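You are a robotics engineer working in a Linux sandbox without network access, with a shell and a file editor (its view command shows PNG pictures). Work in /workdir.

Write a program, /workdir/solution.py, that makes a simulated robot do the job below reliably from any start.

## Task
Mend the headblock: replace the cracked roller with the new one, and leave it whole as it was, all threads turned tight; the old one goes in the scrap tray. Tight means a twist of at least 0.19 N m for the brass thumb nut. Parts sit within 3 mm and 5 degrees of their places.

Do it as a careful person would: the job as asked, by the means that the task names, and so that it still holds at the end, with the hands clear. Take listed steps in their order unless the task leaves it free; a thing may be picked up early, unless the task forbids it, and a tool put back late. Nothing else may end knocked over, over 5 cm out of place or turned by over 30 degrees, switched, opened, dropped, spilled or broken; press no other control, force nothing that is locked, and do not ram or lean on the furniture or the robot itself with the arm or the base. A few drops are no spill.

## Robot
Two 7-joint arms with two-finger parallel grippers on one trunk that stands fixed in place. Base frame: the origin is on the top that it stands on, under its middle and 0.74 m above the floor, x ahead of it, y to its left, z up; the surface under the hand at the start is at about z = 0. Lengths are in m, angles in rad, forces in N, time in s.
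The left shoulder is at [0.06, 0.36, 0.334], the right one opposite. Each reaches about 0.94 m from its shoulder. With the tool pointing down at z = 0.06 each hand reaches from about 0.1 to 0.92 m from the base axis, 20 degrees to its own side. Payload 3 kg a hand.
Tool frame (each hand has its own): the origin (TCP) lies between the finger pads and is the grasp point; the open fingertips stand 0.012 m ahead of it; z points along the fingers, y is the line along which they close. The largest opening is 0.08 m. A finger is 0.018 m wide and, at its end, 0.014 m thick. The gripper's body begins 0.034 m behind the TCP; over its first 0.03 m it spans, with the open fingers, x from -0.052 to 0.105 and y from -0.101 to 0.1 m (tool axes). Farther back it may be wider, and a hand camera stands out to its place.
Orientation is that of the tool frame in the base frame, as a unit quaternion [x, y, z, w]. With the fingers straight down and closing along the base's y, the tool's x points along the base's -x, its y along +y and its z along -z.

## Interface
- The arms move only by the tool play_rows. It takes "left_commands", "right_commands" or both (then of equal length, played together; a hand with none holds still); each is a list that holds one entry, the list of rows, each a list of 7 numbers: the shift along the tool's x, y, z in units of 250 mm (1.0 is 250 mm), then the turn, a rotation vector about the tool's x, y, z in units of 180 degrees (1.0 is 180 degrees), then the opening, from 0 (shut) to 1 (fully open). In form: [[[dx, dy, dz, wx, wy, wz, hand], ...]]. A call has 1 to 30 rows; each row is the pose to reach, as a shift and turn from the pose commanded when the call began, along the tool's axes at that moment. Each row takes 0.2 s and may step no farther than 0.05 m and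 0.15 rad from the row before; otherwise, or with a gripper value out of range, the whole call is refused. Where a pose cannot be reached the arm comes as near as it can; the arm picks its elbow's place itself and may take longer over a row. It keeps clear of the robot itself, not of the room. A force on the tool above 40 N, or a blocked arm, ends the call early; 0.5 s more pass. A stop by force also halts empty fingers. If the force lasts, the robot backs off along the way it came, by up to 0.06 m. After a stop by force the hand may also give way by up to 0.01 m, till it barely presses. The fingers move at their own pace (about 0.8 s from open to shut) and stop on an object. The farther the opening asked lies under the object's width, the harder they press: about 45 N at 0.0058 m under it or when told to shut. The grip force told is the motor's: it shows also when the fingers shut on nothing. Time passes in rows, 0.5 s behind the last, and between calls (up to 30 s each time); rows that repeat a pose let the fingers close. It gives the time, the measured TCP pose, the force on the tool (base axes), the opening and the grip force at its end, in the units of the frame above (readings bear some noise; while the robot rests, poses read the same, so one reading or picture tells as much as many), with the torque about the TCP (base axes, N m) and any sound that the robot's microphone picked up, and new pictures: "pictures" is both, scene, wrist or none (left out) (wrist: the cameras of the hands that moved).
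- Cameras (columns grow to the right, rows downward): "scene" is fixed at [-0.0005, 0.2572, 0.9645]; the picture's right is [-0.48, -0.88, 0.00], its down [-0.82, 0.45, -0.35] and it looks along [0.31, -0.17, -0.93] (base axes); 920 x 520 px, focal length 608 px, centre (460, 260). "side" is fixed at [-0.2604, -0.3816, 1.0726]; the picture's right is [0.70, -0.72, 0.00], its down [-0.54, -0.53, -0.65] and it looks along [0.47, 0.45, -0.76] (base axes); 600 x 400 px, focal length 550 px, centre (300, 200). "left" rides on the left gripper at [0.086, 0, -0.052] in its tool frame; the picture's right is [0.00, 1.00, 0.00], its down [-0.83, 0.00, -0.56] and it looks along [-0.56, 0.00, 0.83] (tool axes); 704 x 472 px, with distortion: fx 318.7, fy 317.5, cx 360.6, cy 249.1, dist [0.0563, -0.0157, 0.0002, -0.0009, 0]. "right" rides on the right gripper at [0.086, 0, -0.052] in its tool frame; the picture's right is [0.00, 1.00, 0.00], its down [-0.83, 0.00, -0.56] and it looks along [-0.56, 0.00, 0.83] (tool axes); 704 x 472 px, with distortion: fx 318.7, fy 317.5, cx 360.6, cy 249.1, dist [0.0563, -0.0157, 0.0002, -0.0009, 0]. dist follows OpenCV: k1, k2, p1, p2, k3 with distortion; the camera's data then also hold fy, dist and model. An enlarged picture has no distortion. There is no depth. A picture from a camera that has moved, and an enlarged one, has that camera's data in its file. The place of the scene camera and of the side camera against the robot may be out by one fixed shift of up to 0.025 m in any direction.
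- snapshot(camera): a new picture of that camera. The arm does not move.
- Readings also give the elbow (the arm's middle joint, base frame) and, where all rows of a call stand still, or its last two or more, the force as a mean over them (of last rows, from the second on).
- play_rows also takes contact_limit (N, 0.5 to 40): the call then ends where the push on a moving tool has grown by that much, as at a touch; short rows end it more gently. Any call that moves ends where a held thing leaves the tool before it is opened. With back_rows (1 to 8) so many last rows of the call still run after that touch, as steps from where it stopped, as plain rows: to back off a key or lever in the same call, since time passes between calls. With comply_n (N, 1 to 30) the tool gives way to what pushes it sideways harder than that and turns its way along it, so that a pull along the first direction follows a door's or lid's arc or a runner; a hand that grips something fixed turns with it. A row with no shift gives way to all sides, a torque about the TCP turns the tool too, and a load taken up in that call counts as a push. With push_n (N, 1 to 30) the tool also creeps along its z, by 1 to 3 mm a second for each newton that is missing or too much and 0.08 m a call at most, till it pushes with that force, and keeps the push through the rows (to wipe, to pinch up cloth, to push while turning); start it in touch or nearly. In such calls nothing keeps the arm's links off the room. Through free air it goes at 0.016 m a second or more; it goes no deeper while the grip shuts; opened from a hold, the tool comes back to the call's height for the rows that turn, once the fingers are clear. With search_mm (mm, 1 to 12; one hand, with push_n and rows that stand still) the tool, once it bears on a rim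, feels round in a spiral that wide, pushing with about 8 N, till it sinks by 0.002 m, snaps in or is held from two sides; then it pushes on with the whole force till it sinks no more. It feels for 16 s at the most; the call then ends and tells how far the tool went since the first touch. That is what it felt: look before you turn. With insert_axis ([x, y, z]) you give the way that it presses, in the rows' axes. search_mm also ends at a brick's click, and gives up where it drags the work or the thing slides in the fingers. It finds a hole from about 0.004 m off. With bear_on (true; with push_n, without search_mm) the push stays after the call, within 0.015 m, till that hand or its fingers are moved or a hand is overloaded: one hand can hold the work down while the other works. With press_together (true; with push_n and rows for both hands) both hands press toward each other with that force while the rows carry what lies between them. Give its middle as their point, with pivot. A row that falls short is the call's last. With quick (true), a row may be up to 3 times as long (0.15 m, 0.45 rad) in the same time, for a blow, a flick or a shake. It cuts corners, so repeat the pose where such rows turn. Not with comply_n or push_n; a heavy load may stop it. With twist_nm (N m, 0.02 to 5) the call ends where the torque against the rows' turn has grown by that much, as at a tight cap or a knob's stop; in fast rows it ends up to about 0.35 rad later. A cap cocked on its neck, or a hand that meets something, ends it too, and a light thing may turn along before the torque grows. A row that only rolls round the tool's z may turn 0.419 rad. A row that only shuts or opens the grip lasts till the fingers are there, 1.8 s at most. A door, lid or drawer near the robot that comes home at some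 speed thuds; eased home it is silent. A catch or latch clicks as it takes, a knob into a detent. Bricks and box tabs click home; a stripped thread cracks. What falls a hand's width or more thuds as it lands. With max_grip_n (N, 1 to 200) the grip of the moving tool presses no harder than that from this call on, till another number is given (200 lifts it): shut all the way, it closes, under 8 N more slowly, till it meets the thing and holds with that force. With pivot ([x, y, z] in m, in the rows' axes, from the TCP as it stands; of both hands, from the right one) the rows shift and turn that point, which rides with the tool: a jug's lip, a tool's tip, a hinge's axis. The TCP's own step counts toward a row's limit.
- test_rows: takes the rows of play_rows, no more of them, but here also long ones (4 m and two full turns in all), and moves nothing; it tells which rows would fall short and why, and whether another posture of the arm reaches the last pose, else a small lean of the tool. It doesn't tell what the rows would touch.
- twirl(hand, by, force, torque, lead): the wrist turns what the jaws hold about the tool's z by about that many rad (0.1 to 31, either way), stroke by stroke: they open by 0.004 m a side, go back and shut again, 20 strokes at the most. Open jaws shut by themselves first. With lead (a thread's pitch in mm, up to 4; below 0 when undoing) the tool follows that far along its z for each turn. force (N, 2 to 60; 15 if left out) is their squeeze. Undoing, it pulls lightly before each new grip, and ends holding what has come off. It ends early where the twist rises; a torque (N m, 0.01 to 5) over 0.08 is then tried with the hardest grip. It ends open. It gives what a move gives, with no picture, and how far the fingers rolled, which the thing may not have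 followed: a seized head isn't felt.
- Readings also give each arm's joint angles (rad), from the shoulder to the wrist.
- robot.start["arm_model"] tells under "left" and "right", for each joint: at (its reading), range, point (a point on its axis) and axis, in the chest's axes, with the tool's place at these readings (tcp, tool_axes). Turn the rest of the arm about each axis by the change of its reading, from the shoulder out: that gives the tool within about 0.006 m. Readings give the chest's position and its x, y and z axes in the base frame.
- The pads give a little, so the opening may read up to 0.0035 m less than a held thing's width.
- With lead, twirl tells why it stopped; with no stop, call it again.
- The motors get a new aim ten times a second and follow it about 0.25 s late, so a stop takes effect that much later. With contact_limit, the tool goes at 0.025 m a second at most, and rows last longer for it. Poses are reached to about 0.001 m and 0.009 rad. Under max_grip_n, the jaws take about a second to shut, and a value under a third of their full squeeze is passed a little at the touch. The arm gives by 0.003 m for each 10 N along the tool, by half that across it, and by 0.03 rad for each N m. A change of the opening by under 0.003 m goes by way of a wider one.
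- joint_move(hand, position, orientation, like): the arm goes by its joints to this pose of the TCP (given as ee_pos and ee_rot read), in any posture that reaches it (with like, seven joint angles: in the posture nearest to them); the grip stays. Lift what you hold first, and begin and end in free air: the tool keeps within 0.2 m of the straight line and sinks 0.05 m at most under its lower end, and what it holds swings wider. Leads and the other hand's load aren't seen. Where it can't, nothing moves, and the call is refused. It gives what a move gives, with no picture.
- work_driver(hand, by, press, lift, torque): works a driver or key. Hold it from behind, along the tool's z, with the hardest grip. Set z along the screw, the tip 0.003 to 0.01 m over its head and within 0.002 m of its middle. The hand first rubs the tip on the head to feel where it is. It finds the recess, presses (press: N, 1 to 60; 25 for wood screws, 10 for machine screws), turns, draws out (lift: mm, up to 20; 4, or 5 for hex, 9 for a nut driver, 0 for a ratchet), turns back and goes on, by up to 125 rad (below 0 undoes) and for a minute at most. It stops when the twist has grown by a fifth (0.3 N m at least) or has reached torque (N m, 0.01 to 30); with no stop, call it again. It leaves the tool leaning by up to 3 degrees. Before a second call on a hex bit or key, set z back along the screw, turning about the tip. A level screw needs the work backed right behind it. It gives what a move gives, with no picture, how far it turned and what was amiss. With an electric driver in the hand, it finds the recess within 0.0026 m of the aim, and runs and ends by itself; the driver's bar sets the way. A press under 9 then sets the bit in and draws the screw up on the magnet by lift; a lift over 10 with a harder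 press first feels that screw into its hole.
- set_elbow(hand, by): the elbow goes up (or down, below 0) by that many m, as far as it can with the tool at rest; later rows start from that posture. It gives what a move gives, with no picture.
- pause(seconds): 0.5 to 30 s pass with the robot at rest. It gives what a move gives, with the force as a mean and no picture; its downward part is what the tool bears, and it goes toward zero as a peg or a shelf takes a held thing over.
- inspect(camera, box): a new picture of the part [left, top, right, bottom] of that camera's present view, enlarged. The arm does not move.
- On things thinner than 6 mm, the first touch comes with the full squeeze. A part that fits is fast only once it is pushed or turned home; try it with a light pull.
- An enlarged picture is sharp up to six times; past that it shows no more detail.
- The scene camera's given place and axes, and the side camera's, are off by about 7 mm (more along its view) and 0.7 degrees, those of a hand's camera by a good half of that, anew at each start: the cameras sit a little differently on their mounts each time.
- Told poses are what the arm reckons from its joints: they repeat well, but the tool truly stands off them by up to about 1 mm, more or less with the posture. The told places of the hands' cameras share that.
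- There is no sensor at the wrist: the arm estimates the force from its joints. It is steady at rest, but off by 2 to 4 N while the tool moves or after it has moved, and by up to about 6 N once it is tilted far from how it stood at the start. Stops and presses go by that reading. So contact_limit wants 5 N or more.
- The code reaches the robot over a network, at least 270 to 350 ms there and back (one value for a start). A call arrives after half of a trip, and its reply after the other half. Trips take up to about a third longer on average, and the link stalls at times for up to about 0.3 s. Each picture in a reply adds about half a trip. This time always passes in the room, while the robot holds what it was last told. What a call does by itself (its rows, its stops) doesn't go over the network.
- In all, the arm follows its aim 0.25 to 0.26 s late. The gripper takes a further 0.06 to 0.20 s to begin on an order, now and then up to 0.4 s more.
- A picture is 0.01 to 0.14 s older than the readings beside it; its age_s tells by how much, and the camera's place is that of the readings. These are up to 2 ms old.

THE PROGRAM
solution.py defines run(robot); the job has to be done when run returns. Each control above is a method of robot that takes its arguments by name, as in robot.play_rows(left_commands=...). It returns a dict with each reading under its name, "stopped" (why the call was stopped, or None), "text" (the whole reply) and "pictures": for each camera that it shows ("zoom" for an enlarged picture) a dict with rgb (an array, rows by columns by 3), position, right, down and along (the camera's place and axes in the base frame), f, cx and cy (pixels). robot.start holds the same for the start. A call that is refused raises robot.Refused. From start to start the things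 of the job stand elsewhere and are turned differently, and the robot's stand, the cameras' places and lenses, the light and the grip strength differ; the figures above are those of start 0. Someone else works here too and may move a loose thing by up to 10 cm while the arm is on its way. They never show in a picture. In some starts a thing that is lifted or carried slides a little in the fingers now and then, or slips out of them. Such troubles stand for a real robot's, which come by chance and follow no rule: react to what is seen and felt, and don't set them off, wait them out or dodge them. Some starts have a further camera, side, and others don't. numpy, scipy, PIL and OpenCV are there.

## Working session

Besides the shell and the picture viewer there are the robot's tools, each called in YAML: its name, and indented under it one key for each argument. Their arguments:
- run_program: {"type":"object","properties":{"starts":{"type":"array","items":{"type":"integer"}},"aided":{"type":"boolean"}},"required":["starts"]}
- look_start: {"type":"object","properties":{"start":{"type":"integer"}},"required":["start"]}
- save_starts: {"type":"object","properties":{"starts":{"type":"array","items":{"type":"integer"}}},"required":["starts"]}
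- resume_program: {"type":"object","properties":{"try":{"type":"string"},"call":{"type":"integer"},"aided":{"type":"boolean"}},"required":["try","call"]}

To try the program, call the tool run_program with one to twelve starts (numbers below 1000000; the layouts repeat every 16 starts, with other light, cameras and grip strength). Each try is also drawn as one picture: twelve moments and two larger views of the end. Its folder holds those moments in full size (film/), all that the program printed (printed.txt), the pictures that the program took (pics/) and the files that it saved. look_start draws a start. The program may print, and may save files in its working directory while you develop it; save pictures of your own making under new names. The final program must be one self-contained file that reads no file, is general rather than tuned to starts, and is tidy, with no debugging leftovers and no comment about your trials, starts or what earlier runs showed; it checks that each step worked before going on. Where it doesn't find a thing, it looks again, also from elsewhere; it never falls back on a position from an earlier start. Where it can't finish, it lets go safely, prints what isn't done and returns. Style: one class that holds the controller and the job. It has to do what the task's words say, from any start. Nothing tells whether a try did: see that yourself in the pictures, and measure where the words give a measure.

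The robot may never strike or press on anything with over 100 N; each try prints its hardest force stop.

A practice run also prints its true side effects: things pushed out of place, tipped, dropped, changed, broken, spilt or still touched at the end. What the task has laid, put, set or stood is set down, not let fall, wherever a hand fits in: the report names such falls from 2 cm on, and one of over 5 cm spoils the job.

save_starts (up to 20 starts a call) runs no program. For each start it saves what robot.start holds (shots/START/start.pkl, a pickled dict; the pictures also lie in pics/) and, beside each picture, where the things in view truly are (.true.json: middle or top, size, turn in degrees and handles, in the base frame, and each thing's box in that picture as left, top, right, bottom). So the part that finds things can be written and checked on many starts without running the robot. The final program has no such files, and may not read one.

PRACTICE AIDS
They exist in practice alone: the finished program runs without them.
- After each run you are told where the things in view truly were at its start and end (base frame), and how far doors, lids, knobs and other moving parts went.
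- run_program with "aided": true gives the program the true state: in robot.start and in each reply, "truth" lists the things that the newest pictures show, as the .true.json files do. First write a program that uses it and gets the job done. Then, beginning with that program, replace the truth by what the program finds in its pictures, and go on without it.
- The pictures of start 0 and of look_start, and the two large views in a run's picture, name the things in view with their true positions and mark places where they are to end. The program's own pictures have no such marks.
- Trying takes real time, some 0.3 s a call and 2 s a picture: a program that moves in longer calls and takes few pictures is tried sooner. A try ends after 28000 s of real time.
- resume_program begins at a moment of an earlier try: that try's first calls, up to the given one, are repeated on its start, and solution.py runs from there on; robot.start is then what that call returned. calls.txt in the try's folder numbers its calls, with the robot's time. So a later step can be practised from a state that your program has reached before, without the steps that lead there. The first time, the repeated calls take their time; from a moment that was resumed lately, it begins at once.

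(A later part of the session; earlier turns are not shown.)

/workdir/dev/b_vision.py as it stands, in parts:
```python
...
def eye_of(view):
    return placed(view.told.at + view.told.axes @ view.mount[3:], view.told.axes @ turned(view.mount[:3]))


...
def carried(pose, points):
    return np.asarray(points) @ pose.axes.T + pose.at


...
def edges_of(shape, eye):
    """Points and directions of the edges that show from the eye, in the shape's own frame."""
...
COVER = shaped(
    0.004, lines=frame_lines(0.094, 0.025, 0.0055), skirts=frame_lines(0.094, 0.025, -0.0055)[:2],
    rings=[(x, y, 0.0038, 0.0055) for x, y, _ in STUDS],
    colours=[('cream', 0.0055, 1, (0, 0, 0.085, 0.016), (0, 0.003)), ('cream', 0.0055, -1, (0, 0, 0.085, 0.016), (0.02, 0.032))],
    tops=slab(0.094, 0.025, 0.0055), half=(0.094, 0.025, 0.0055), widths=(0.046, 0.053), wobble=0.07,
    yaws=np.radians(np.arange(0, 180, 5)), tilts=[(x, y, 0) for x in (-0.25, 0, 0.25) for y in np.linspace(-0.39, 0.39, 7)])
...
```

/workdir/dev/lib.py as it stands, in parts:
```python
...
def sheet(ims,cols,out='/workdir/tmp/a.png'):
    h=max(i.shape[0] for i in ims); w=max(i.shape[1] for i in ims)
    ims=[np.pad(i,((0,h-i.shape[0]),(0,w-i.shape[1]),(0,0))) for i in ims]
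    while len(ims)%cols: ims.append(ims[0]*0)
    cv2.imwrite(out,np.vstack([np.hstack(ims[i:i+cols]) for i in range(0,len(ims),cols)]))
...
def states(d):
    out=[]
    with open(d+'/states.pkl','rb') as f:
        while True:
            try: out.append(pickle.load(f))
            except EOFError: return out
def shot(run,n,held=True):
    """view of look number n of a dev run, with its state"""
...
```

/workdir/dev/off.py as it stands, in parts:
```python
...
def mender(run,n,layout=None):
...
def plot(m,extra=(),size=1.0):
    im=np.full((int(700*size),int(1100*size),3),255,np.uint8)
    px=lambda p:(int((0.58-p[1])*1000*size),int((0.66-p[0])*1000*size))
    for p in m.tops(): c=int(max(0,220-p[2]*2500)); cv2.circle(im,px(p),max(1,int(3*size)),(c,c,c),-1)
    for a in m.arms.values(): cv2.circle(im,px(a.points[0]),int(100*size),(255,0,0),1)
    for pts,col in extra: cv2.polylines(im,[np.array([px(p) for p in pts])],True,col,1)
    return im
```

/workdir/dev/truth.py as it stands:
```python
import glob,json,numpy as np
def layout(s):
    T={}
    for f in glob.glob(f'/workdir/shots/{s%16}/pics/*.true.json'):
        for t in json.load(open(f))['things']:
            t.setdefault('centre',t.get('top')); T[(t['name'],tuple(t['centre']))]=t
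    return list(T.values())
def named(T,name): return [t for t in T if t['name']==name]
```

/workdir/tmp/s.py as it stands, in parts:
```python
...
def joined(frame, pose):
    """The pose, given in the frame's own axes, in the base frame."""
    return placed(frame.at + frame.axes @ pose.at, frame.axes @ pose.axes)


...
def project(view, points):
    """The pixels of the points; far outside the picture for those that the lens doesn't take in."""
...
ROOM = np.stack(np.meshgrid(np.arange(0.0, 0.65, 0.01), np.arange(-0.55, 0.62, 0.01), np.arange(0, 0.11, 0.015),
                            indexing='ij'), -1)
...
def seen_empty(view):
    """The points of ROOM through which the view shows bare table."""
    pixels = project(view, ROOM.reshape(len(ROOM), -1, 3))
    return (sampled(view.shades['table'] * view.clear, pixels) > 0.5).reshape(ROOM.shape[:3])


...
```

View /workdir/runs/048_start227/film.png

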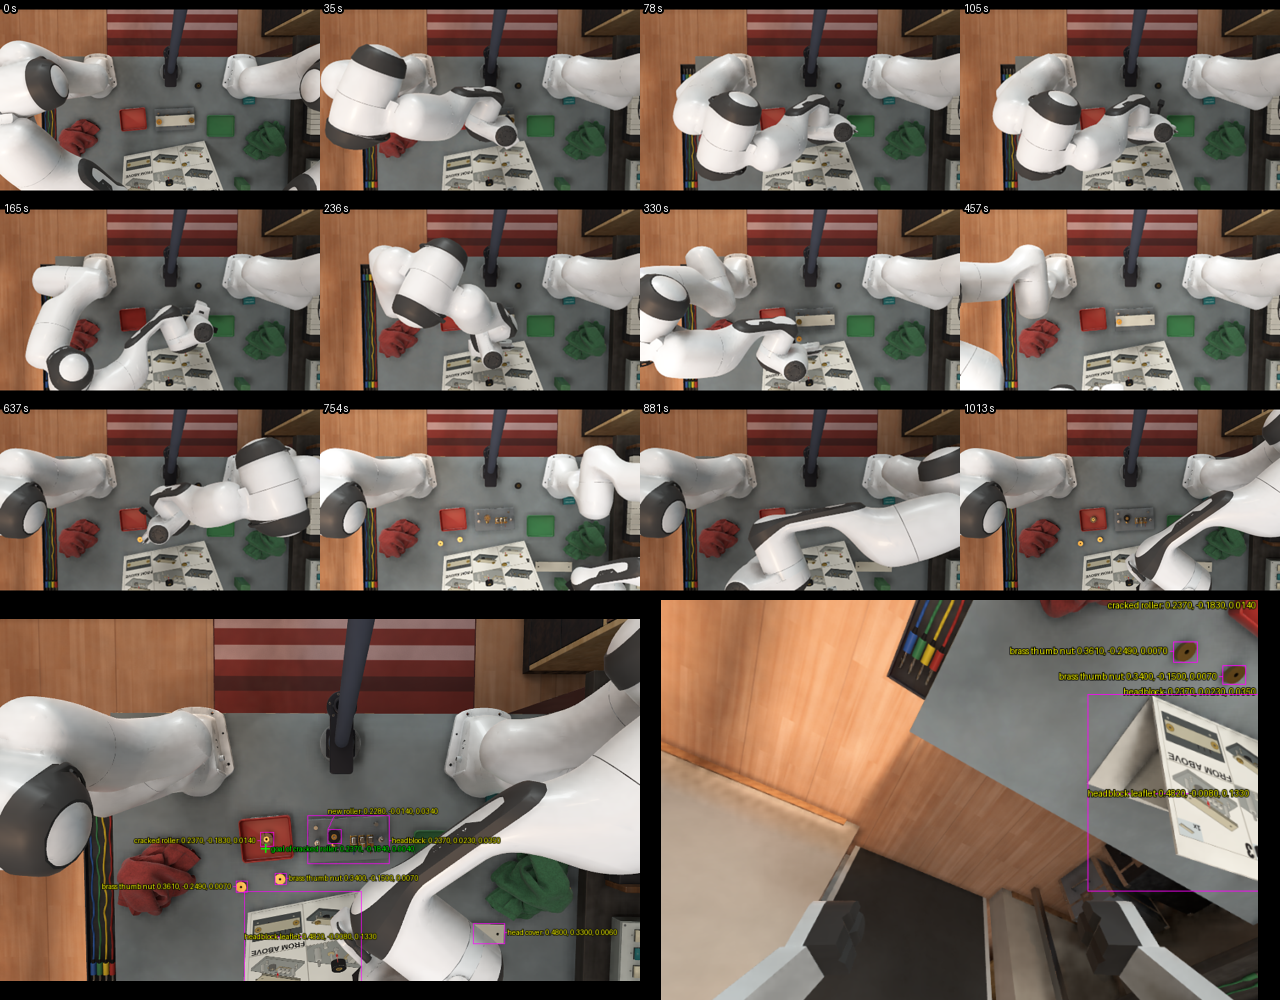

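```bash
cd /workdir && grep -v sight runs/048_start227/log.txt | grep -v -E " (regrip|turn|proud|shut) " | cut -c1-200 | sed -n 175,290p | grep -v "look " | head -70; cat > tmp/p.py <<'EOF'
exec(open('/workdir/dev/off.py').read())
m=mender('048_start227',69)
a=plot(m,size=0.8); 
m2=mender('048_start227',9); b=plot(m2,size=0.8)
cv2.imwrite('tmp/a.png',np.vstack([a,b]))
EOF
python3 tmp/p.py; cat dev/lib.py | head -71
```

```text
712.3 TROUBLE the arm met something
714.5 plan 65 margin 0.083 room 0.008 [0.48   0.3296 0.018 ] yaw -90 lean -0.00
719.1 stop stopped in row 15 (left hand): the force on the tool passed its limit at 40 N (the readings are from after the stop); the commanded pose is now the measured one [0.4808 0.3294 0.0605] [0.48
720.4 stop stopped in row 2 (left hand): the force on the tool changed by as much as was asked; the commanded pose now lies on the row's line, as far along as the tool got [0.4806 0.3295 0.0602] [0.48
720.4 lower gap 48.2 off [-0.2  0.1] [-1.   0.5  0.5]
723.2 STEP take off the cover
736.4 plan 0 margin 0.077 room 0.032 [0.4807 0.3299 0.16  ] yaw -90 lean 0.00
744.2 plan 10 margin 0.054 room 0.023 [0.4444 0.3468 0.16  ] yaw -25 lean 0.00
747.6 plan 37 margin 0.096 room 0.014 [0.5113 0.3557 0.16  ] yaw -140 lean 0.00
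754.0 fallen cover [0.4801 0.3291 0.0053] tilt 0 
754.0 plan 63 margin 0.053 room 0.102 [0.2355 0.0233 0.18  ] yaw -150 lean 0.00
766.2 STEP put the cracked roller in the scrap tray
766.2 plan 63 margin 0.063 room 0.122 [ 0.2385 -0.1829  0.18  ] yaw -150 lean 0.00
770.5 plan 3 margin 0.046 room 0.005 [ 0.2255 -0.0135  0.0445] yaw 149 lean 0.00
777.0 fetch cracked roller q 0.79 [ 0.2264 -0.0129  0.0344] [ 0.5066 -0.3949  0.3814] 
781.2 lower gap -0.1 off [0.1 0. ] [1.  2.  3.2]
784.8 plan 15 margin 0.053 room 0.012 [ 0.2367 -0.1834  0.0279] yaw 150 lean -0.00
788.6 grip cracked roller q 0.86 [-0.2253  0.296   0.026  -0.0072 -0.167  -0.0003] w 0.0311 
792.9 stop stopped in row 9 (left hand): the force on the tool changed by as much as was asked; the commanded pose now lies on the row's line, as far along as the tool got [ 0.2375 -0.1826  0.0249] [ 
792.9 lower gap 0.9 off [0.5 0.6] [-0.2  2.5  1.6]
795.3 plan 45 margin 0.061 room 0.125 [ 0.2366 -0.1833  0.18  ] yaw 150 lean 0.00
797.1 STEP put the new roller on
803.2 HAND right
806.1 plan 10 margin 0.023 room 0.025 [0.0663 0.1422 0.0205] yaw 138 lean 0.00
811.9 fetch new roller q 0.97 [0.067  0.1429 0.0099] [0.0474 0.4547 0.0507] 
816.0 lower gap -0.2 off [0.6 0. ] [-1.2  0.1  1.1]
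819.6 plan 3 margin 0.053 room 0.005 [ 0.226  -0.0126  0.0443] yaw 148 lean 0.00
823.0 grip new roller q 0.96 [ 0.5348 -0.4724 -0.4414 -0.0516 -0.0545 -0.0008] w 0.0311 
827.1 stop stopped in row 6 (right hand): the force on the tool changed by as much as was asked; the commanded pose now lies on the row's line, as far along as the tool got [ 0.2272 -0.012   0.0683] [
827.1 lower gap 24.4 off [0.1 0.1] [-0.1  1.6 -0.1]
827.1 grip new roller q 0.88 [-0.5231 -0.0848 -0.1302 -0.0391  0.0762  0.0002] w 0.0311 
836.8 stop stopped in row 2 (right hand): it sank and bears again, or is held from two sides; the commanded pose is now the measured one [ 0.2277 -0.0141  0.0439] [ 0.2272 -0.0119  0.0683] [-0.7  1.5 
836.8 grip new roller q 0.73 [ 0.3866 -0.1306  0.094  -0.0399 -0.1523 -0.0014] w 0.0311 
836.8 felt gap 0.1 [ 0.551  -2.0338  0.0124]
841.5 seated new roller q 0.89 [ 0.5567 -1.9427  0.0522] tilt 0.2 
841.5 STEP put the cover on
841.5 TROUBLE the arm finds no way to the cover
843.5 STEP put the cover on
865.1 HAND left
868.1 TROUBLE the arm finds no way to the cover
869.4 STEP put the cover on
888.2 HAND right
891.2 TROUBLE the arm finds no way to the cover
892.9 STEP put the cover on
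912.2 HAND left
915.2 TROUBLE the arm finds no way to the cover
916.9 STEP put the cover on
937.3 HAND right
940.3 TROUBLE the arm finds no way to the cover
942.0 STEP put the cover on
960.7 HAND left
963.6 TROUBLE the arm finds no way to the cover
965.3 STEP put the cover on
983.8 HAND right
986.7 TROUBLE the arm finds no way to the cover
988.2 STEP put the cover on
1007.2 HAND left
1010.1 TROUBLE the arm finds no way to the cover
import sys,pickle,glob,json,time
sys.path.insert(0,'/workdir/dev')
from truth import *
for _f in ('a_geom','b_vision'):
    exec(compile(open(f'/workdir/dev/{_f}.py').read(),_f+'.py','exec'))
np.set_printoptions(precision=4,suppress=True,linewidth=170)
def load(f):
    if f.endswith('.pkl'): return pickle.load(open(f,'rb'))
    p=json.load(open(f[:-4]+'.json')); p['rgb']=cv2.imread(f)[...,::-1].copy(); return p
def draw(view, items, zoom=3, pad=25, size=None):
    eye=eye_of(view); P=[]
    for shape,pose in items:
        p,_=edges_of(shape,(eye.at-pose.at)@pose.axes); P.append(project(view,carried(pose,p)))
    P=np.vstack(P); H,W=view.clear.shape; P=P[(P>0).all(1)&(P<[W,H]).all(1)]
    if not len(P): return np.zeros((size or 50,size or 50,3),np.uint8)
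    lo=np.maximum(P.min(0)-pad,0).astype(int); hi=np.minimum(P.max(0)+pad,[W,H]).astype(int)
    im=(view.rgb*(0.6+0.4*view.clear[...,None]))[lo[1]:hi[1],lo[0]:hi[0],::-1].astype(np.uint8)
    if size: zoom=size/max(im.shape[:2])
    im=cv2.resize(im,None,fx=zoom,fy=zoom,interpolation=cv2.INTER_CUBIC)
    for x,y in (P-lo+.5)*zoom-.5: cv2.circle(im,(int(round(x*8)),int(round(y*8))),8,(255,0,255),-1,cv2.LINE_AA,3)
    if size:
        o=np.zeros((size,size,3),np.uint8); im=im[:size,:size]; o[:im.shape[0],:im.shape[1]]=im; im=o
    return im
def sheet(ims,cols,out='/workdir/tmp/a.png'):
    h=max(i.shape[0] for i in ims); w=max(i.shape[1] for i in ims)
    ims=[np.pad(i,((0,h-i.shape[0]),(0,w-i.shape[1]),(0,0))) for i in ims]
    while len(ims)%cols: ims.append(ims[0]*0)
    cv2.imwrite(out,np.vstack([np.hstack(ims[i:i+cols]) for i in range(0,len(ims),cols)]))
def shp(**k): return shaped(**k)
def response(views, shape, poses):
    """mean contrast exactly on the model's edges"""
    tot=[]
    for v,p in zip(views,poses if isinstance(poses,list) else [poses]*len(views)):
        f=probe(v,shape,p,0)
        if f: tot.append(firmness(f.contrast[:,0]).mean()+0.002*f.change[:,0].mean())
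    return np.mean(tot) if tot else 0
def tune(views, make, x0, steps, poses):
    from scipy.optimize import minimize
    x0=np.array(x0,float); steps=np.array(steps,float)
    r=minimize(lambda d:-response(views,make(*(x0+d*steps)),poses),np.zeros(len(x0)),method='Nelder-Mead',options=dict(initial_simplex=np.vstack([np.zeros(len(x0)),np.eye(len(x0))]),xatol=.02,fatol=1e-4))
    return (x0+r.x*steps),-r.fun
def mk(f,mount,opening=.08):
    p=load(f); v=view_of(p,mount)
    if 'ee' in p:
        tool=placed(p['ee'][0],Rotation.from_quat(p['ee'][1]).as_matrix())
        for side in (-1,1): hide(v,carried(tool,finger_corners(opening,side)))
    return v
def states(d):
    out=[]
    with open(d+'/states.pkl','rb') as f:
        while True:
            try: out.append(pickle.load(f))
            except EOFError: return out
def shot(run,n,held=True):
    """view of look number n of a dev run, with its state"""
    d='/workdir/runs/'+run
    S=[s for s in states(d)]; seen={}
    for s in S: seen.setdefault(s['shot'],s)
    st=seen[n]; files=[f for f in sorted(glob.glob(d+'/pics/*_right.png')+glob.glob(d+'/pics/*_left.png'),key=lambda f:int(f.split('/')[-1].split('_')[0])) if '/000_' not in f]; h=st['hand']
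    v=view_of(load(files[n-max(seen)-1]),S[-1]['mounts'][h] if 'mounts' in st else S[-1]['mount']); r=st['state']
    v.tool=placed(r[h+'_ee_pos'],Rotation.from_quat(r[h+'_ee_rot']).as_matrix()); v.st=SimpleNamespace(**st); v.file=files[n-max(seen)-1]
    for side in (-1,1): hide(v,carried(v.tool,finger_corners(r[h+'_gripper_width'],side)))
    return v
def looks(run,pattern):
    """numbers of the looks after which a log line matches"""
    import re; out=[]; n=0
    for l in open('/workdir/runs/'+run+'/log.txt'):
        w=l.split()
        if len(w)>2 and w[1]=='look': n=int(w[2])
        if re.search(pattern,l): out.append(n)
    return out
```

View /workdir/tmp/a.png

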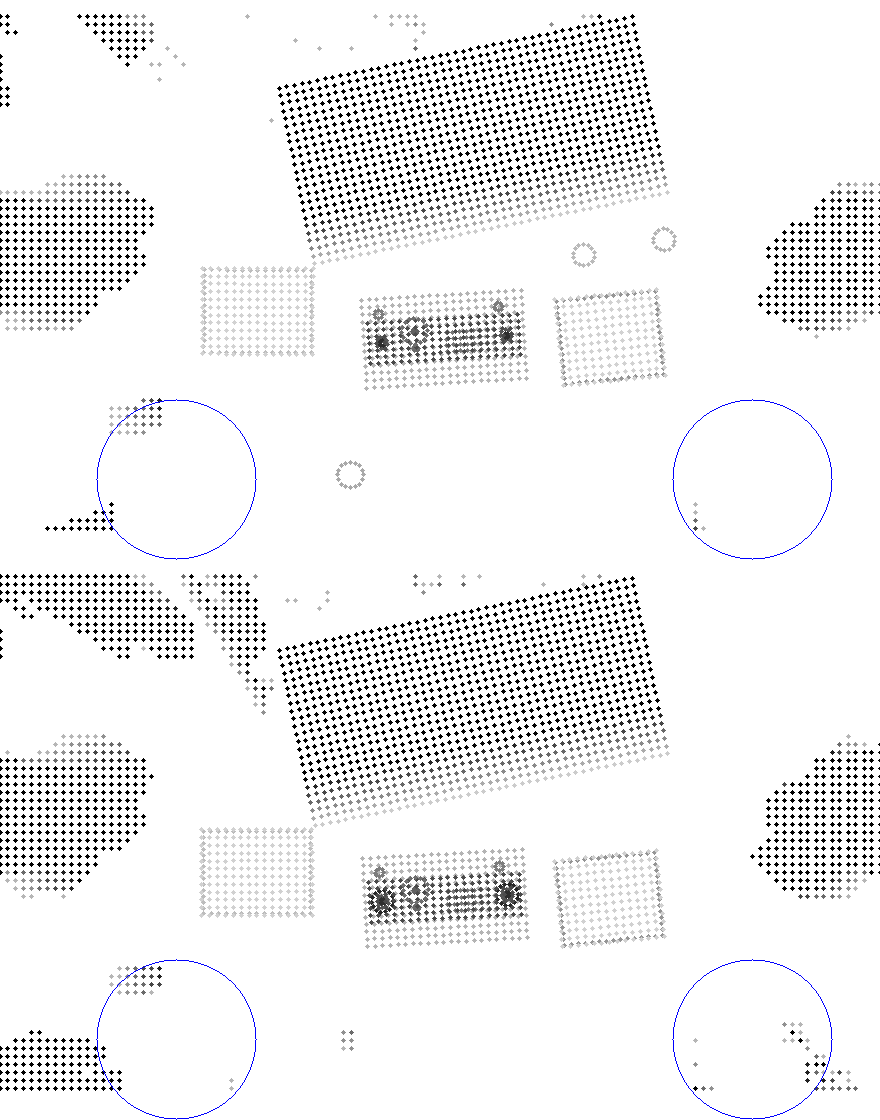

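```bash
cd /workdir && cat > tmp/p.py <<'EOF'
exec(open('/workdir/dev/off.py').read())
run='048_start227'
sel=(np.abs(ROOM[...,0]-0.56)<0.02)&(np.abs(ROOM[...,1]-0.36)<0.02)&(ROOM[...,2]<0.07)
ims=[]
for n in range(1,70):
    v=shot(run,n); e=seen_empty(v)
    px=project(v,np.array([[0.56,0.36,0.048]]))[0]
    if e[sel].any():
        print(n,e[sel].mean(),px)
        if e[sel].mean()>0.1 and len(ims)<12:
            x,y=px.astype(int); im=np.pad(v.rgb,((100,100),(100,100),(0,0)))[y+20:y+180,x+20:x+180,::-1].astype(np.uint8)
            s=np.pad(v.shades['table'],100)[y+20:y+180,x+20:x+180]
            ims+= [cv2.resize(im,None,fx=1.5,fy=1.5),cv2.resize(cv2.cvtColor((s*255).astype(np.uint8),cv2.COLOR_GRAY2BGR),None,fx=1.5,fy=1.5)]
sheet(ims,4)
EOF
python3 tmp/p.py
```

```text
33 0.05 [726.589  460.0609]
51 0.7375 [  3.8779 160.6898]
52 0.0125 [714.3511  31.5118]
57 0.0125 [609.35   430.4208]
```

View /workdir/tmp/a.png

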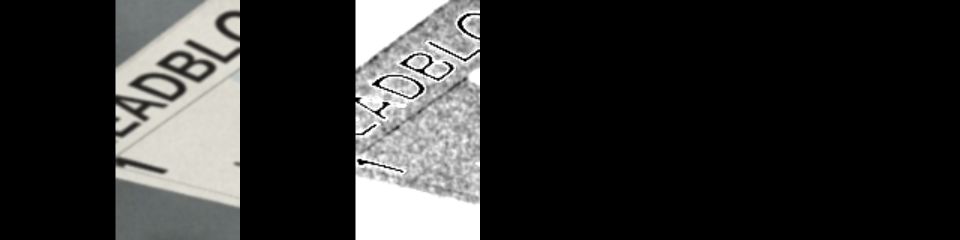

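```bash
cd /workdir && awk '/STEP do up the first/,0' runs/048_start222/log.txt | grep -v sight | grep -v -E " (regrip|proud|shut|look) " | cut -c1-150 | awk '{ if ($2=="turn") {n++; if (n%6!=0) next}; print }' | head -80; echo ======; awk '/STEP put the cover on/,/STEP do up the first/' runs/048_start228/log.txt | cut -c1-220 | head -50
```

```text
493.6 STEP do up the first nut
493.6 plan 1 margin 0.037 room 0.016 [ 0.2003 -0.0299  0.0152] yaw 52 lean 0.00
498.9 fetch nut q 0.38 [ 0.2011 -0.0291  0.0062] [ 0.2395  0.2783 -0.7879] 
498.9 plan 1 margin 0.037 room 0.016 [ 0.2009 -0.0294  0.0145] yaw 52 lean 0.00
501.3 plan 9 margin 0.002 room 0.021 [ 0.138  -0.077   0.0145] yaw 97 lean 0.00
508.1 fetch nut q 0.93 [ 0.1382 -0.0776  0.007 ] [-0.2307  0.0193  0.0562] 
512.4 stop None [ 0.1382 -0.0777  0.038 ] [ 0.1382 -0.0776  0.0145] [-0.1  0.9  0.5]
512.4 lower gap 23.5 off [-0.  -0.1] [-0.1  0.9  0.5]
513.5 stop None [ 0.1382 -0.0777  0.038 ] [ 0.1382 -0.0776  0.0145] [0.3 0.6 0.4]
513.5 lower gap 23.5 off [-0.  -0.1] [0.3 0.6 0.4]
513.5 TROUBLE the fingers meet something beside the nut
516.5 STEP do up the first nut
530.3 block q 0.80 s 368 [0.269  0.1362 0.0001] [ 0.7782 -0.7411  0.076 ] turn 0.13 
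530.3 plan 10 margin 0.002 room 0.015 [ 0.1385 -0.0776  0.0145] yaw 164 lean 0.00
530.3 refused right hand would fall short: row 13 (row 13: the arm would meet the robot's body; short by 0.024 m and 0.0 rad; another posture of the a
536.8 refused right hand would fall short: row 2 (row 2: the arm would meet the robot's body; short by 0.03 m and 0.0 rad; another posture of the arm 
536.8 plan 4 margin 0.002 room 0.017 [ 0.1385 -0.0776  0.0145] yaw 7 lean 0.00
536.8 refused right hand would fall short: row 21, 22 (row 21: the arm would meet the robot's body; short by 0.014 m and 0.0 rad; another posture of t
542.4 refused right hand would fall short: row 1, 2 (row 1: the arm would meet the robot's body; short by 0.011 m and 0.0 rad; another posture of the 
542.4 plan 11 margin 0.002 room 0.017 [ 0.1385 -0.0776  0.0145] yaw -173 lean 0.00
548.2 refused right hand would fall short: row 2 (row 2: the arm would meet the robot's body; short by 0.03 m and 0.0 rad; another posture of the arm 
548.2 plan 9 margin 0.002 room 0.009 [ 0.1385 -0.0776  0.0145] yaw 142 lean 0.00
548.2 refused right hand would fall short: row 8 (row 8: the arm would meet the robot's body; short by 0.021 m and 0.0 rad; another posture of the arm
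551.2 refused right hand would fall short: row 1, 2 (row 1: the arm would meet the robot's body; short by 0.011 m and 0.0 rad; another posture of the 
551.2 plan 5 margin -0.000 room 0.015 [ 0.1385 -0.0776  0.0145] yaw 29 lean 0.00
551.2 refused right hand would fall short: row 17 (row 17: the arm would meet the robot's body; short by 0.027 m and 0.0 rad; another posture of the a
555.8 refused right hand would fall short: row 1, 2 (row 1: the arm would meet the robot's body; short by 0.006 m and 0.0 rad; another posture of the 
555.8 plan 12 margin -0.000 room 0.015 [ 0.1385 -0.0776  0.0145] yaw -151 lean 0.00
561.7 refused right hand would fall short: row 1, 2 (row 1: the arm would meet the robot's body; short by 0.011 m and 0.0 rad; another posture of the 
561.7 plan 11 margin 0.002 room 0.017 [ 0.1385 -0.0776  0.0145] yaw -173 lean 0.00
561.7 refused right hand would fall short: row 5 (row 5: the arm would meet the robot's body; short by 0.027 m and 0.0 rad; another posture of the arm
564.1 refused right hand would fall short: row 2 (row 2: the arm would meet the robot's body; short by 0.021 m and 0.0 rad; another posture of the arm
564.1 plan 10 margin 0.002 room 0.015 [ 0.1385 -0.0776  0.0145] yaw 164 lean 0.00
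564.1 refused right hand would fall short: row 4, 5 (row 4: the arm would meet the robot's body; short by 0.004 m and 0.0 rad; another posture of the 
566.6 refused right hand would fall short: row 2 (row 2: the arm would meet the robot's body; short by 0.03 m and 0.0 rad; another posture of the arm 
566.6 plan 4 margin 0.002 room 0.017 [ 0.1385 -0.0776  0.0145] yaw 7 lean 0.00
566.6 refused right hand would fall short: row 21, 22 (row 21: the arm would meet the robot's body; short by 0.014 m and 0.0 rad; another posture of t
572.2 refused right hand would fall short: row 1, 2 (row 1: the arm would meet the robot's body; short by 0.011 m and 0.0 rad; another posture of the 
572.2 plan 12 margin -0.000 room 0.015 [ 0.1385 -0.0776  0.0145] yaw -151 lean 0.00
578.6 refused right hand would fall short: row 1, 2 (row 1: the arm would meet the robot's body; short by 0.011 m and 0.0 rad; another posture of the 
578.6 plan 9 margin 0.002 room 0.009 [ 0.1385 -0.0776  0.0145] yaw 142 lean 0.00
578.6 refused right hand would fall short: row 11 (row 11: the arm would meet the robot's body; short by 0.025 m and 0.0 rad; another posture of the a
582.3 refused right hand would fall short: row 1, 2 (row 1: the arm would meet the robot's body; short by 0.011 m and 0.0 rad; another posture of the 
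582.3 plan 22 margin 0.008 room 0.012 [ 0.1385 -0.0776  0.0148] yaw -151 lean -0.16
587.9 fetch nut q 0.92 [ 0.1383 -0.077   0.0075] [0.1378 0.1386 0.3468] 
592.3 lower gap -0.3 off [ 0.4 -0.3] [ 0.3 -0.6 -0.7]
595.8 plan 16 margin 0.027 room 0.009 [ 0.2    -0.0301  0.0185] yaw 60 lean -0.16
602.2 grip nut q 0.91 [-0.3459 -0.1721  0.2666 -0.0105  0.3141  0.0281] w 0.0258 
606.8 stop stopped in row 10 (right hand): the force on the tool changed by as much as was asked; the commanded pose now lies on the row's line, as fa
606.8 lower gap 0.6 off [-0.3 -0. ] [-0.1 -0.2 -0.5]
609.4 plan 2 margin 0.036 room 0.016 [ 0.1997 -0.03    0.0151] yaw 52 lean 0.00
614.4 fetch nut q 0.93 [ 0.2006 -0.0291  0.007 ] [ 0.185  -0.0642  0.031 ] 
618.9 lower gap -0.1 off [0.  0.1] [-0.7 -0.6 -0.6]
622.4 plan 7 margin 0.073 room 0.008 [0.2899 0.2113 0.0785] yaw 52 lean 0.00
628.4 grip nut q 0.97 [ 0.6843 -0.5412  0.3209 -0.0073 -1.2741 -0.0025] w 0.0243 
628.4 block q 0.64 s 190 [ 0.2679  0.1372 -0.    ] [-1.1069  1.0305 -0.025 ] turn -0.03 
628.4 stud q 0.66 [ 0.2894  0.2116 -0.0002] [ 0.5395 -0.7541]
633.5 stop stopped in row 10 (right hand): the force on the tool changed by as much as was asked; the commanded pose now lies on the row's line, as fa
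633.5 lower gap -0.3 off [0.1 0.2] [ 0.7 -0.1  1.5]
634.8 plan 1 margin 0.037 room 0.050 [0.2888 0.2123 0.0783] yaw -83 lean 0.00
643.9 block q 0.73 s 246 [0.2675 0.1374 0.0001] [-0.3383  0.1667  0.1342] turn 0.04 
646.4 fetch nut q 0.89 [0.2891 0.2117 0.071 ] [ 0.7091 -0.7939  0.2487] 
650.9 lower gap -0.4 off [-0.2 -0.2] [ 0.4 -1.1 -0.6]
672.1 stop stopped in row 13 (right hand): the torque grew by the amount asked; the commanded pose is now the measured one [0.2887 0.2116 0.0775] [0.2
678.1 turn True h 4.73 twist 0.12 base 0.02 True 0.0243 [-0.9 -0.4 -0.2] []
684.7 turn True h 4.68 twist 0.09 base 0.02 True 0.0243 [-0.6  0.8 -0.4] []
691.5 turn True h 4.62 twist 0.07 base 0.02 True 0.0243 [ 0.8 -1.  -0.3] []
698.4 turn True h 4.56 twist 0.12 base 0.02 True 0.0243 [0.1 0.5 0.2] []
703.6 stop stopped in row 3 (right hand): the torque grew by the amount asked; the commanded pose is now the measured one [0.2888 0.2117 0.0772] [0.28
708.5 turn True h 4.48 twist 0.02 base 0.02 True 0.0243 [ 0.6 -1.  -0.5] []
731.9 stop stopped in row 29 (right hand): the torque grew by the amount asked; the commanded pose is now the measured one [0.2887 0.2117 0.0763] [0.2
731.9 turn False h 3.63 twist -0.09 base 0.06 False 0.0247 [0.  0.8 0.1] []
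741.8 turn True h 3.55 twist 0.06 base 0.06 False 0.0247 [-0.4  0.2 -1.3] []
767.6 stop stopped in row 11 (right hand): the torque grew by the amount asked; the commanded pose is now the measured one [0.2888 0.2116 0.075 ] [0.2
773.6 turn True h 2.54 twist 0.07 base 0.06 True 0.0245 [ 0.2 -0.7  0.5] []
781.8 stop stopped in row 14 (right hand): the torque grew by the amount asked; the commanded pose is now the measured one [0.2889 0.2117 0.0747] [0.2
787.8 turn True h 2.16 twist 0.05 base 0.06 True 0.0245 [-0.4 -1.  -0.2] []
792.4 stop stopped in row 5 (right hand): the torque grew by the amount asked; the commanded pose is now the measured one [0.2889 0.2116 0.0745] [0.28
804.4 turn True h 2.03 twist 0.21 base 0.07 True 0.0243 [0.7 0.1 0.2] []
811.0 stop stopped in row 9 (right hand): the torque grew by the amount asked; the commanded pose is now the measured one [0.2893 0.2119 0.0746] [0.28
======
478.3 STEP put the cover on
484.6 HAND left
487.6 plan 1 margin 0.108 room 0.019 [ 0.3402 -0.2307  0.0137] yaw -60 lean 0.00
490.8 look 40 [ 0.3401 -0.2306  0.1341]
490.8 sight ['COVER'] | [ 0.3405 -0.2306  0.0058] c0.98 q0.98 t0 | [ 0.4762 -0.1947  0.0002] c0.62 q0.46 t0 | [ 0.4061 -0.2447  0.0041] c0.22 q0.06 t0 | [ 0.4189 -0.2679  0.0079] c0.32 q0.04 t0
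492.7 look 41 [ 0.3406 -0.2306  0.0542]
492.7 fetch cover q 0.70 [ 0.3399 -0.231   0.0058] [-0.5792 -0.3585  0.214 ] 
497.0 lower gap -0.3 off [-0.1 -0. ] [0.3 2.7 1.7]
498.9 shut 38 0.0497 41.9 [0.4 1.1 2.5]
500.9 plan 0 margin 0.069 room 0.075 [ 0.2388 -0.0113  0.12  ] yaw -89 lean 0.00
503.9 look 42 [ 0.2394 -0.011   0.1202]
503.9 grip cover q 0.75 [ 0.3762  0.0002 -3.3263  0.2085 29.2632 -0.5427] w 0.0497 
503.9 sight ['BLOCK'] | [ 0.3369 -0.0094  0.    ] c0.76 q0.33 t0 | [ 0.3477  0.0565 -0.0001] c0.60 q0.23 t0 | [ 0.3372 -0.0289  0.    ] c0.66 q0.10 t0 | [ 0.3642 -0.0954  0.0004] c0.51 q0.11 t0
503.9 block q 0.32 s 124 [ 0.3369 -0.0094 -0.    ] [-1.8958  0.8305 -0.0181] turn 0.69 
503.9 TROUBLE the seat of the cover does not show
508.2 plan 80 margin 0.107 room 0.016 [ 0.3395 -0.2291  0.0341] yaw -60 lean -0.30
511.6 look 43 [ 0.3396 -0.2297  0.0703]
511.6 grip cover q 0.60 [  0.2105  -0.2072   4.9592  -0.0078 -28.5998  -0.0355] w 0.0497 
518.0 stop stopped in row 11 (left hand): the force on the tool changed by as much as was asked; the commanded pose now lies on the row's line, as far along as the tool got [ 0.3405 -0.231   0.0141] [ 0.3404 -0.2304  0.0
518.0 lower gap -1.5 off [ 0.1 -0.6] [0.  0.5 0. ]
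521.8 STEP put the cover on
526.7 look 44 [ 0.2798 -0.0498  0.3591]
530.9 look 45 [0.3008 0.1492 0.4205]
534.0 look 46 [ 0.2997 -0.1204  0.4   ]
534.0 sight ['LEAFLET'] | [ 0.5458 -0.0457 -0.0002] c1.29 q0.71 t0 | [ 0.5535 -0.1535 -0.0002] c0.70 q0.48 t0 | [ 0.615  -0.2251 -0.0002] c0.64 q0.34 t0 | [ 0.4395 -0.0173 -0.    ] c0.63 q0.08 t0
534.0 sight ['SCRAP_TRAY'] | [ 0.1497 -0.0856 -0.0002] c0.92 q0.78 t0 | [ 0.1361 -0.0819 -0.0003] c0.83 q0.38 t0 | [ 0.321  -0.4065 -0.0001] c0.47 q0.18 t0 | [ 0.3036 -0.4062  0.0002] c0.50 q0.11 t0
534.0 sight ['SPARES_TRAY'] | [ 0.3286  0.2631 -0.    ] c1.00 q0.72 t0 | [ 0.3631  0.4685 -0.    ] c0.68 q0.15 t0 | [0.3245 0.2634 0.0001] c0.71 q0.14 t0 | [ 0.335   0.2572 -0.0003] c0.68 q0.12 t0
534.0 sight ['BLOCK'] | [ 0.3369 -0.0094  0.0001] c0.82 q0.49 t0 | [ 0.3293 -0.0063  0.0002] c0.82 q0.19 t0 | [ 0.3361  0.0593 -0.0001] c0.69 q0.18 t0 | [ 0.3525 -0.0347  0.0001] c0.69 q0.09 t0
534.0 block q 0.50 s 381 [ 0.3368 -0.0079  0.0001] [-1.9384  2.3001  0.078 ] turn 0.21 
534.0 plan 1 margin 0.108 room 0.020 [ 0.3401 -0.2306  0.0135] yaw -59 lean 0.00
540.1 look 47 [ 0.3406 -0.2301  0.1338]
540.1 sight ['COVER'] | [ 0.3401 -0.2313  0.0057] c0.97 q0.98 t0 | [ 0.4748 -0.1952  0.0014] c0.63 q0.44 t0 | [ 0.4174 -0.266   0.0069] c0.32 q0.08 t0 | [ 0.4028 -0.2425  0.0068] c0.21 q0.07 t0
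542.1 look 48 [ 0.3408 -0.232   0.0548]
542.1 fetch cover q 0.84 [ 0.3396 -0.2317  0.0057] [-0.4331 -0.3282  0.0919] 
546.4 lower gap -0.3 off [ 0.3 -0.2] [-1.3  1.3 -1. ]
548.3 shut 38 0.0497 42.1 [-1.4  2.2 -0.1]
550.3 plan 0 margin 0.068 room 0.075 [ 0.2369 -0.0098  0.12  ] yaw -89 lean 0.00
554.2 look 49 [ 0.2362 -0.0102  0.1195]
554.2 grip cover q 0.68 [-0.3944 -0.4769 -0.2765 -0.0142 -0.4141  0.0664] w 0.0497 
554.2 sight ['BLOCK'] | [ 0.337  -0.0094  0.0004] c0.65 q0.47 t0 | [0.3479 0.0564 0.    ] c0.64 q0.27 t0 | [ 0.339  -0.0286  0.0002] c0.69 q0.17 t0 | [ 0.365  -0.0966  0.0001] c0.51 q0.13 t0
554.2 block q 0.47 s 115 [ 0.337  -0.0094  0.0004] [ 0.1341 -1.4201  0.4006] turn 0.47 
554.2 plan 0 margin 0.103 room 0.009 [ 0.3375 -0.0095  0.0605] yaw -89 lean 0.01
557.6 look 50 [ 0.3384 -0.0088  0.1106]
557.6 grip cover q 0.47 [-0.7662 -0.5306  0.669   0.0122 -0.7387  0.4411] w 0.0497 
557.6 sight ['BLOCK'] | [ 0.337  -0.0095  0.0004] c0.63 q0.48 t0 | [ 0.3384 -0.0109 -0.0001] c0.57 q0.27 t0 | [ 0.3303 -0.0045  0.    ] c0.18 q0.07 t0
557.6 block q 0.48 s 116 [ 0.3371 -0.0094  0.0003] [ 0.1018 -0.0342  0.2694] turn 0.02 
562.7 stop stopped in row 7 (left hand): the force on the tool changed by as much as was asked; the commanded pose now lies on the row's line, as far along as the tool got [ 0.3378 -0.0097  0.0766] [ 0.3381 -0.0088  0.05
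562.7 lower gap 15.4 off [-0.3 -0.9] [-1.1  2.5 -1. ]
562.7 look 51 [ 0.3378 -0.0097  0.0766]
562.7 grip cover q 0.67 [ 0.9126  0.0476 -1.21   -0.0231 -2.5898 -0.3654] w 0.0497 
```

```bash
cd /workdir && sed -n 190,330p dev/b_vision.py; cat > tmp/p.py <<'EOF'
exec(open('/workdir/dev/off.py').read())
run='048_start228'
ims=[]
S={}
for s in states('runs/'+run): S.setdefault(s['shot'],s)
for n in (42,43,49,50):
    v=shot(run,n); g=S[n+1]['grip'] if n!=43 else S[42]['grip']
    im=v.rgb[...,::-1].astype(np.uint8).copy()
    for g,col in ((S[n]['grip'],(0,255,0)),(g,(255,0,255))):
        pose=joined(v.tool,g); eye=eye_of(v); p,_=edges_of(COVER,(eye.at-pose.at)@pose.axes)
        for x,y in project(v,carried(pose,p)): cv2.circle(im,(int(x),int(y)),1,col,-1)
    ims.append(im)
sheet(ims,2)
EOF
python3 tmp/p.py
```

```text
def fit(views, shape, pose, spreads, frame=np.eye(3), rounds=4):
    """The pose that lays the shape's edges on those in the pictures, with the number (support) and the share
    (quality) of edges that agree. The spreads tell how far it may stray: three shifts and three turns in the frame."""
    basis = np.kron(np.eye(2), frame) * spreads
    away, support, quality = np.zeros(6), 0.0, 0.0
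    for _ in range(rounds):
        probes = [found for found in (probe(view, shape, pose, 4) for view in views) if found]
        if not probes:
            break
        offsets, firm = np.hstack([matched(found) for found in probes])
        rates, step = np.vstack([found.by_pose for found in probes]) @ basis, np.zeros(6)
        for _ in range(5):
            weights = firm / (1 + ((offsets - rates @ step) / 0.6) ** 2) ** 2
            step = np.linalg.solve(rates.T * weights @ rates + np.eye(6), rates.T * weights @ offsets - away)
        away, pose = away + step, nudged(pose, basis @ step)
        support = np.sum((np.abs(offsets - rates @ step) < 1) * ramp(firm, 0.2, 0.5))
        quality = support / max(len(firm), 30)
    return SimpleNamespace(at=pose.at, axes=pose.axes, support=support, quality=quality)


def refined(views, shape, pose, span, rise=0.0002, turn=0.0, tilt=0.0):
    """The pose near the given one that suits the edges best."""
    near = sweep(views, shape, pose, (span, span, rise, tilt, tilt, turn))
    return fit(views, shape, near, (0.003, 0.003, rise, tilt, tilt, turn))


def in_fingers(view, shape, tool, grip):
    """The pose of a held part, which may have slid along the fingers or tipped between them since it had that grip."""
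    spreads, spans = (0.0006, 0.0003, 0.003, 0.002, 0.04, 0.008), (0.001, 0, 0.003, 0, 0.6 * shape.wobble, 0)
    best = fit([view], shape, joined(tool, grip), spreads, tool.axes)
    for tip in sorted(np.arange(-round(0.5 / shape.wobble), 0.5 / shape.wobble + 0.5) * shape.wobble, key=abs):
        for slide in (0, 0.005, 0.01, -0.005) if best.quality < 0.75 - 0.3 * abs(tip) else ():
            guess = joined(tool, placed(grip.at + (0, 0, slide), turned([0, tip, 0]) @ grip.axes))
            found = fit([view], shape, sweep([view], shape, guess, spans, tool.axes), spreads, tool.axes)
            best = found if found.quality > best.quality + 0.03 else best
    return best


def calibrate(views, shape, guesses):
    """Corrects the views' mount so that the shape, guessed in each view, stands on the table in one place in all."""
    pose, mount = placed(at_height(guesses[0].at, 0), guesses[0].axes), views[0].mount
    scales = np.array([0.01] * 3 + [0.006] * 3 + [0.02, 0.02, 0, 0, 0, 0.1])
    away = np.concatenate([mount / scales[:6], np.zeros(6)])
    from_eye = [within(eye_of(view), fit([view], shape, guess, [0.005] * 3 + [0.02] * 3, rounds=6))
                for view, guess in zip(views, guesses)]
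    for rough in (True, True, False, False, False, False):
        owns = [joined(eye_of(view), own) if rough else pose for view, own in zip(views, from_eye)]
        probes = [(found, own) for view, own in zip(views, owns) if (found := probe(view, shape, own, 4))]
        offsets, firm = np.hstack([matched(found) for found, _ in probes])
        offsets += np.concatenate([found.by_pose @ gap_between(pose, own) for found, own in probes])
        rates = np.vstack([np.hstack([found.by_mount, found.by_pose]) for found, _ in probes]) * scales
        step = np.zeros(12)
        for width in (30, 8, 4, 2, 1) if rough else (1, 0.8, 0.8):
            weights = 0.2 * firm / (1 + ((offsets - rates @ step) / width) ** 2)
            step = np.linalg.solve(rates.T * weights @ rates + np.eye(12), rates.T * weights @ offsets - away)
        away += step
        mount += (step * scales)[:6]
        pose = nudged(pose, (step * scales)[6:])
    return pose


# ---------------------------------------------------------------- finding things by their colours

def overhead(views, shade, grid):
    """How much the views, on average, show the shade at the grid's points."""
    total, seen = 0, 0
    for view in views:
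        pixels = project(view, grid)
        clear = sampled(view.clear, pixels)
        total, seen = total + clear * sampled(view.shades[shade], pixels), seen + clear
    return (total / np.maximum(seen, 1)).astype(np.float32)


def likely_poses(views, shape, middle, reach, yaws):
    """The upright poses at the middle's height, within reach of it, where the shape's colours show best."""
    cell = shape.cell
    radius = max(np.hypot(abs(x) + hx, abs(y) + hy) + ring[1] for _, _, _, (x, y, hx, hy), ring in shape.colours)
    rim = int(np.ceil(radius / cell))
    xs, ys = (centre + cell * np.arange(-rim - int(far / cell), rim + int(far / cell) + 1)
              for centre, far in zip(middle, np.broadcast_to(reach, 2)))
    plane = np.stack([*np.meshgrid(xs, ys, indexing='ij'), np.full((len(xs), len(ys)), middle[2])], -1)
    maps = {(shade, z): overhead(views, shade, plane + z * UP) for shade, z in {patch[:2] for patch in shape.colours}}
    around = cell * np.stack(np.meshgrid(*[np.arange(-rim, rim + 1)] * 2, indexing='ij'), -1)
    scores = []
    for yaw in yaws:
        local, kernels = around @ spun(yaw)[:2, :2], dict.fromkeys(maps, 0)
        for shade, z, weight, (x, y, hx, hy), (inner, outer) in shape.colours:
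            distance = np.linalg.norm(np.maximum(np.abs(local - [x, y]) - [hx, hy], 0), axis=2)
            region = (distance >= inner) & (distance <= outer)
            kernels[shade, z] = kernels[shade, z] + weight * region / region.sum()
        scores.append(sum(cv2.filter2D(maps[key], -1, kernels[key].astype(np.float32)) for key in maps))
    scores = np.array(scores)[:, rim:-rim, rim:-rim]
    peaks = np.argwhere((scores == ndimage.maximum_filter(scores, (5, 11, 11))) & (scores > 0.15))
    peaks = sorted(peaks, key=lambda peak: -scores[tuple(peak)])[:4]
    return [(scores[turn, row, column], placed(plane[row + rim, column + rim], spun(yaws[turn])))
            for turn, row, column in peaks]


def sightings(views, shape, middle, reach, yaws, rise=0.0002):
    """The likely poses, fitted to the edges, best first; each has a merit from its colours and edges."""
    found = []
    for score, pose in likely_poses(views, shape, middle, reach, yaws):
        for turn in (0.1, 0.03):
            pose = refined(views, shape, pose, 1.5 * shape.cell, rise, turn * (len(yaws) > 1))
        pose.colour, pose.merit = score, score * pose.quality
        found.append(pose)
    return sorted(found, key=lambda pose: -pose.merit)


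def right_side_up(views, shape, pose):
    """The pose or the one turned over, whichever suits the edges better. A roller is alike either way."""
    other = placed(pose.at + 0.004 * (shape is NUT) * pose.axes[:, 2], pose.axes @ turned([np.pi, 0, 0]))
    both = sorted((pose, other), key=tilt_of)
    if shape is NEW_ROLLER or shape is OLD_ROLLER:
        return both[0]
    span, turn, handicap = (0.006, 0.03, 0.85) if shape is COVER else (0.002, 0.0, 1.0)
    upright, upturned = (refined(views, shape, pose, span, 0.002, turn, 0.03) for pose in both)
    return upturned if upturned.quality > handicap * upright.quality else upright


def is_borne(shape, pose, tops, slack):
    """Whether a part could rest at the pose: not sunk in the table, and not above all that is under it."""
    bottom = pose.at[2] - depth_of(shape, pose.axes)
    return -slack < bottom < tops[over(tops, shape, pose, slack), 2].max(initial=0) + slack


def tumbled(views, shape, middle, reach, tops):
    """Like sightings, for a part that may lie in any attitude, on the table or on the tops."""
    spots = [spot for height in np.arange(0, 0.075, 0.008)
             for spot in likely_poses(views, shape.blob, at_height(middle, shape.half[2] + height), reach, shape.yaws)]
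    chosen = []
    for score, pose in sorted(spots, key=lambda spot: -spot[0]):
        if is_borne(shape, pose, tops, 0.018) and all(np.linalg.norm(pose.at - other.at) > 0.02 for _, other in chosen):
            chosen.append((score, pose))
    found, turn = [], 0.05 * (len(shape.yaws) > 1)
    for score, spot in chosen[:5]:
        poses = [refined(views, shape, placed(spot.at, spot.axes @ turned(tilt)), 0.006, 0.007, turn, shape.wobble)
                 for tilt in shape.tilts]
        for keep, span, share in ((6, 0.004, 0.7), (2, 0.002, 0.3)):
```

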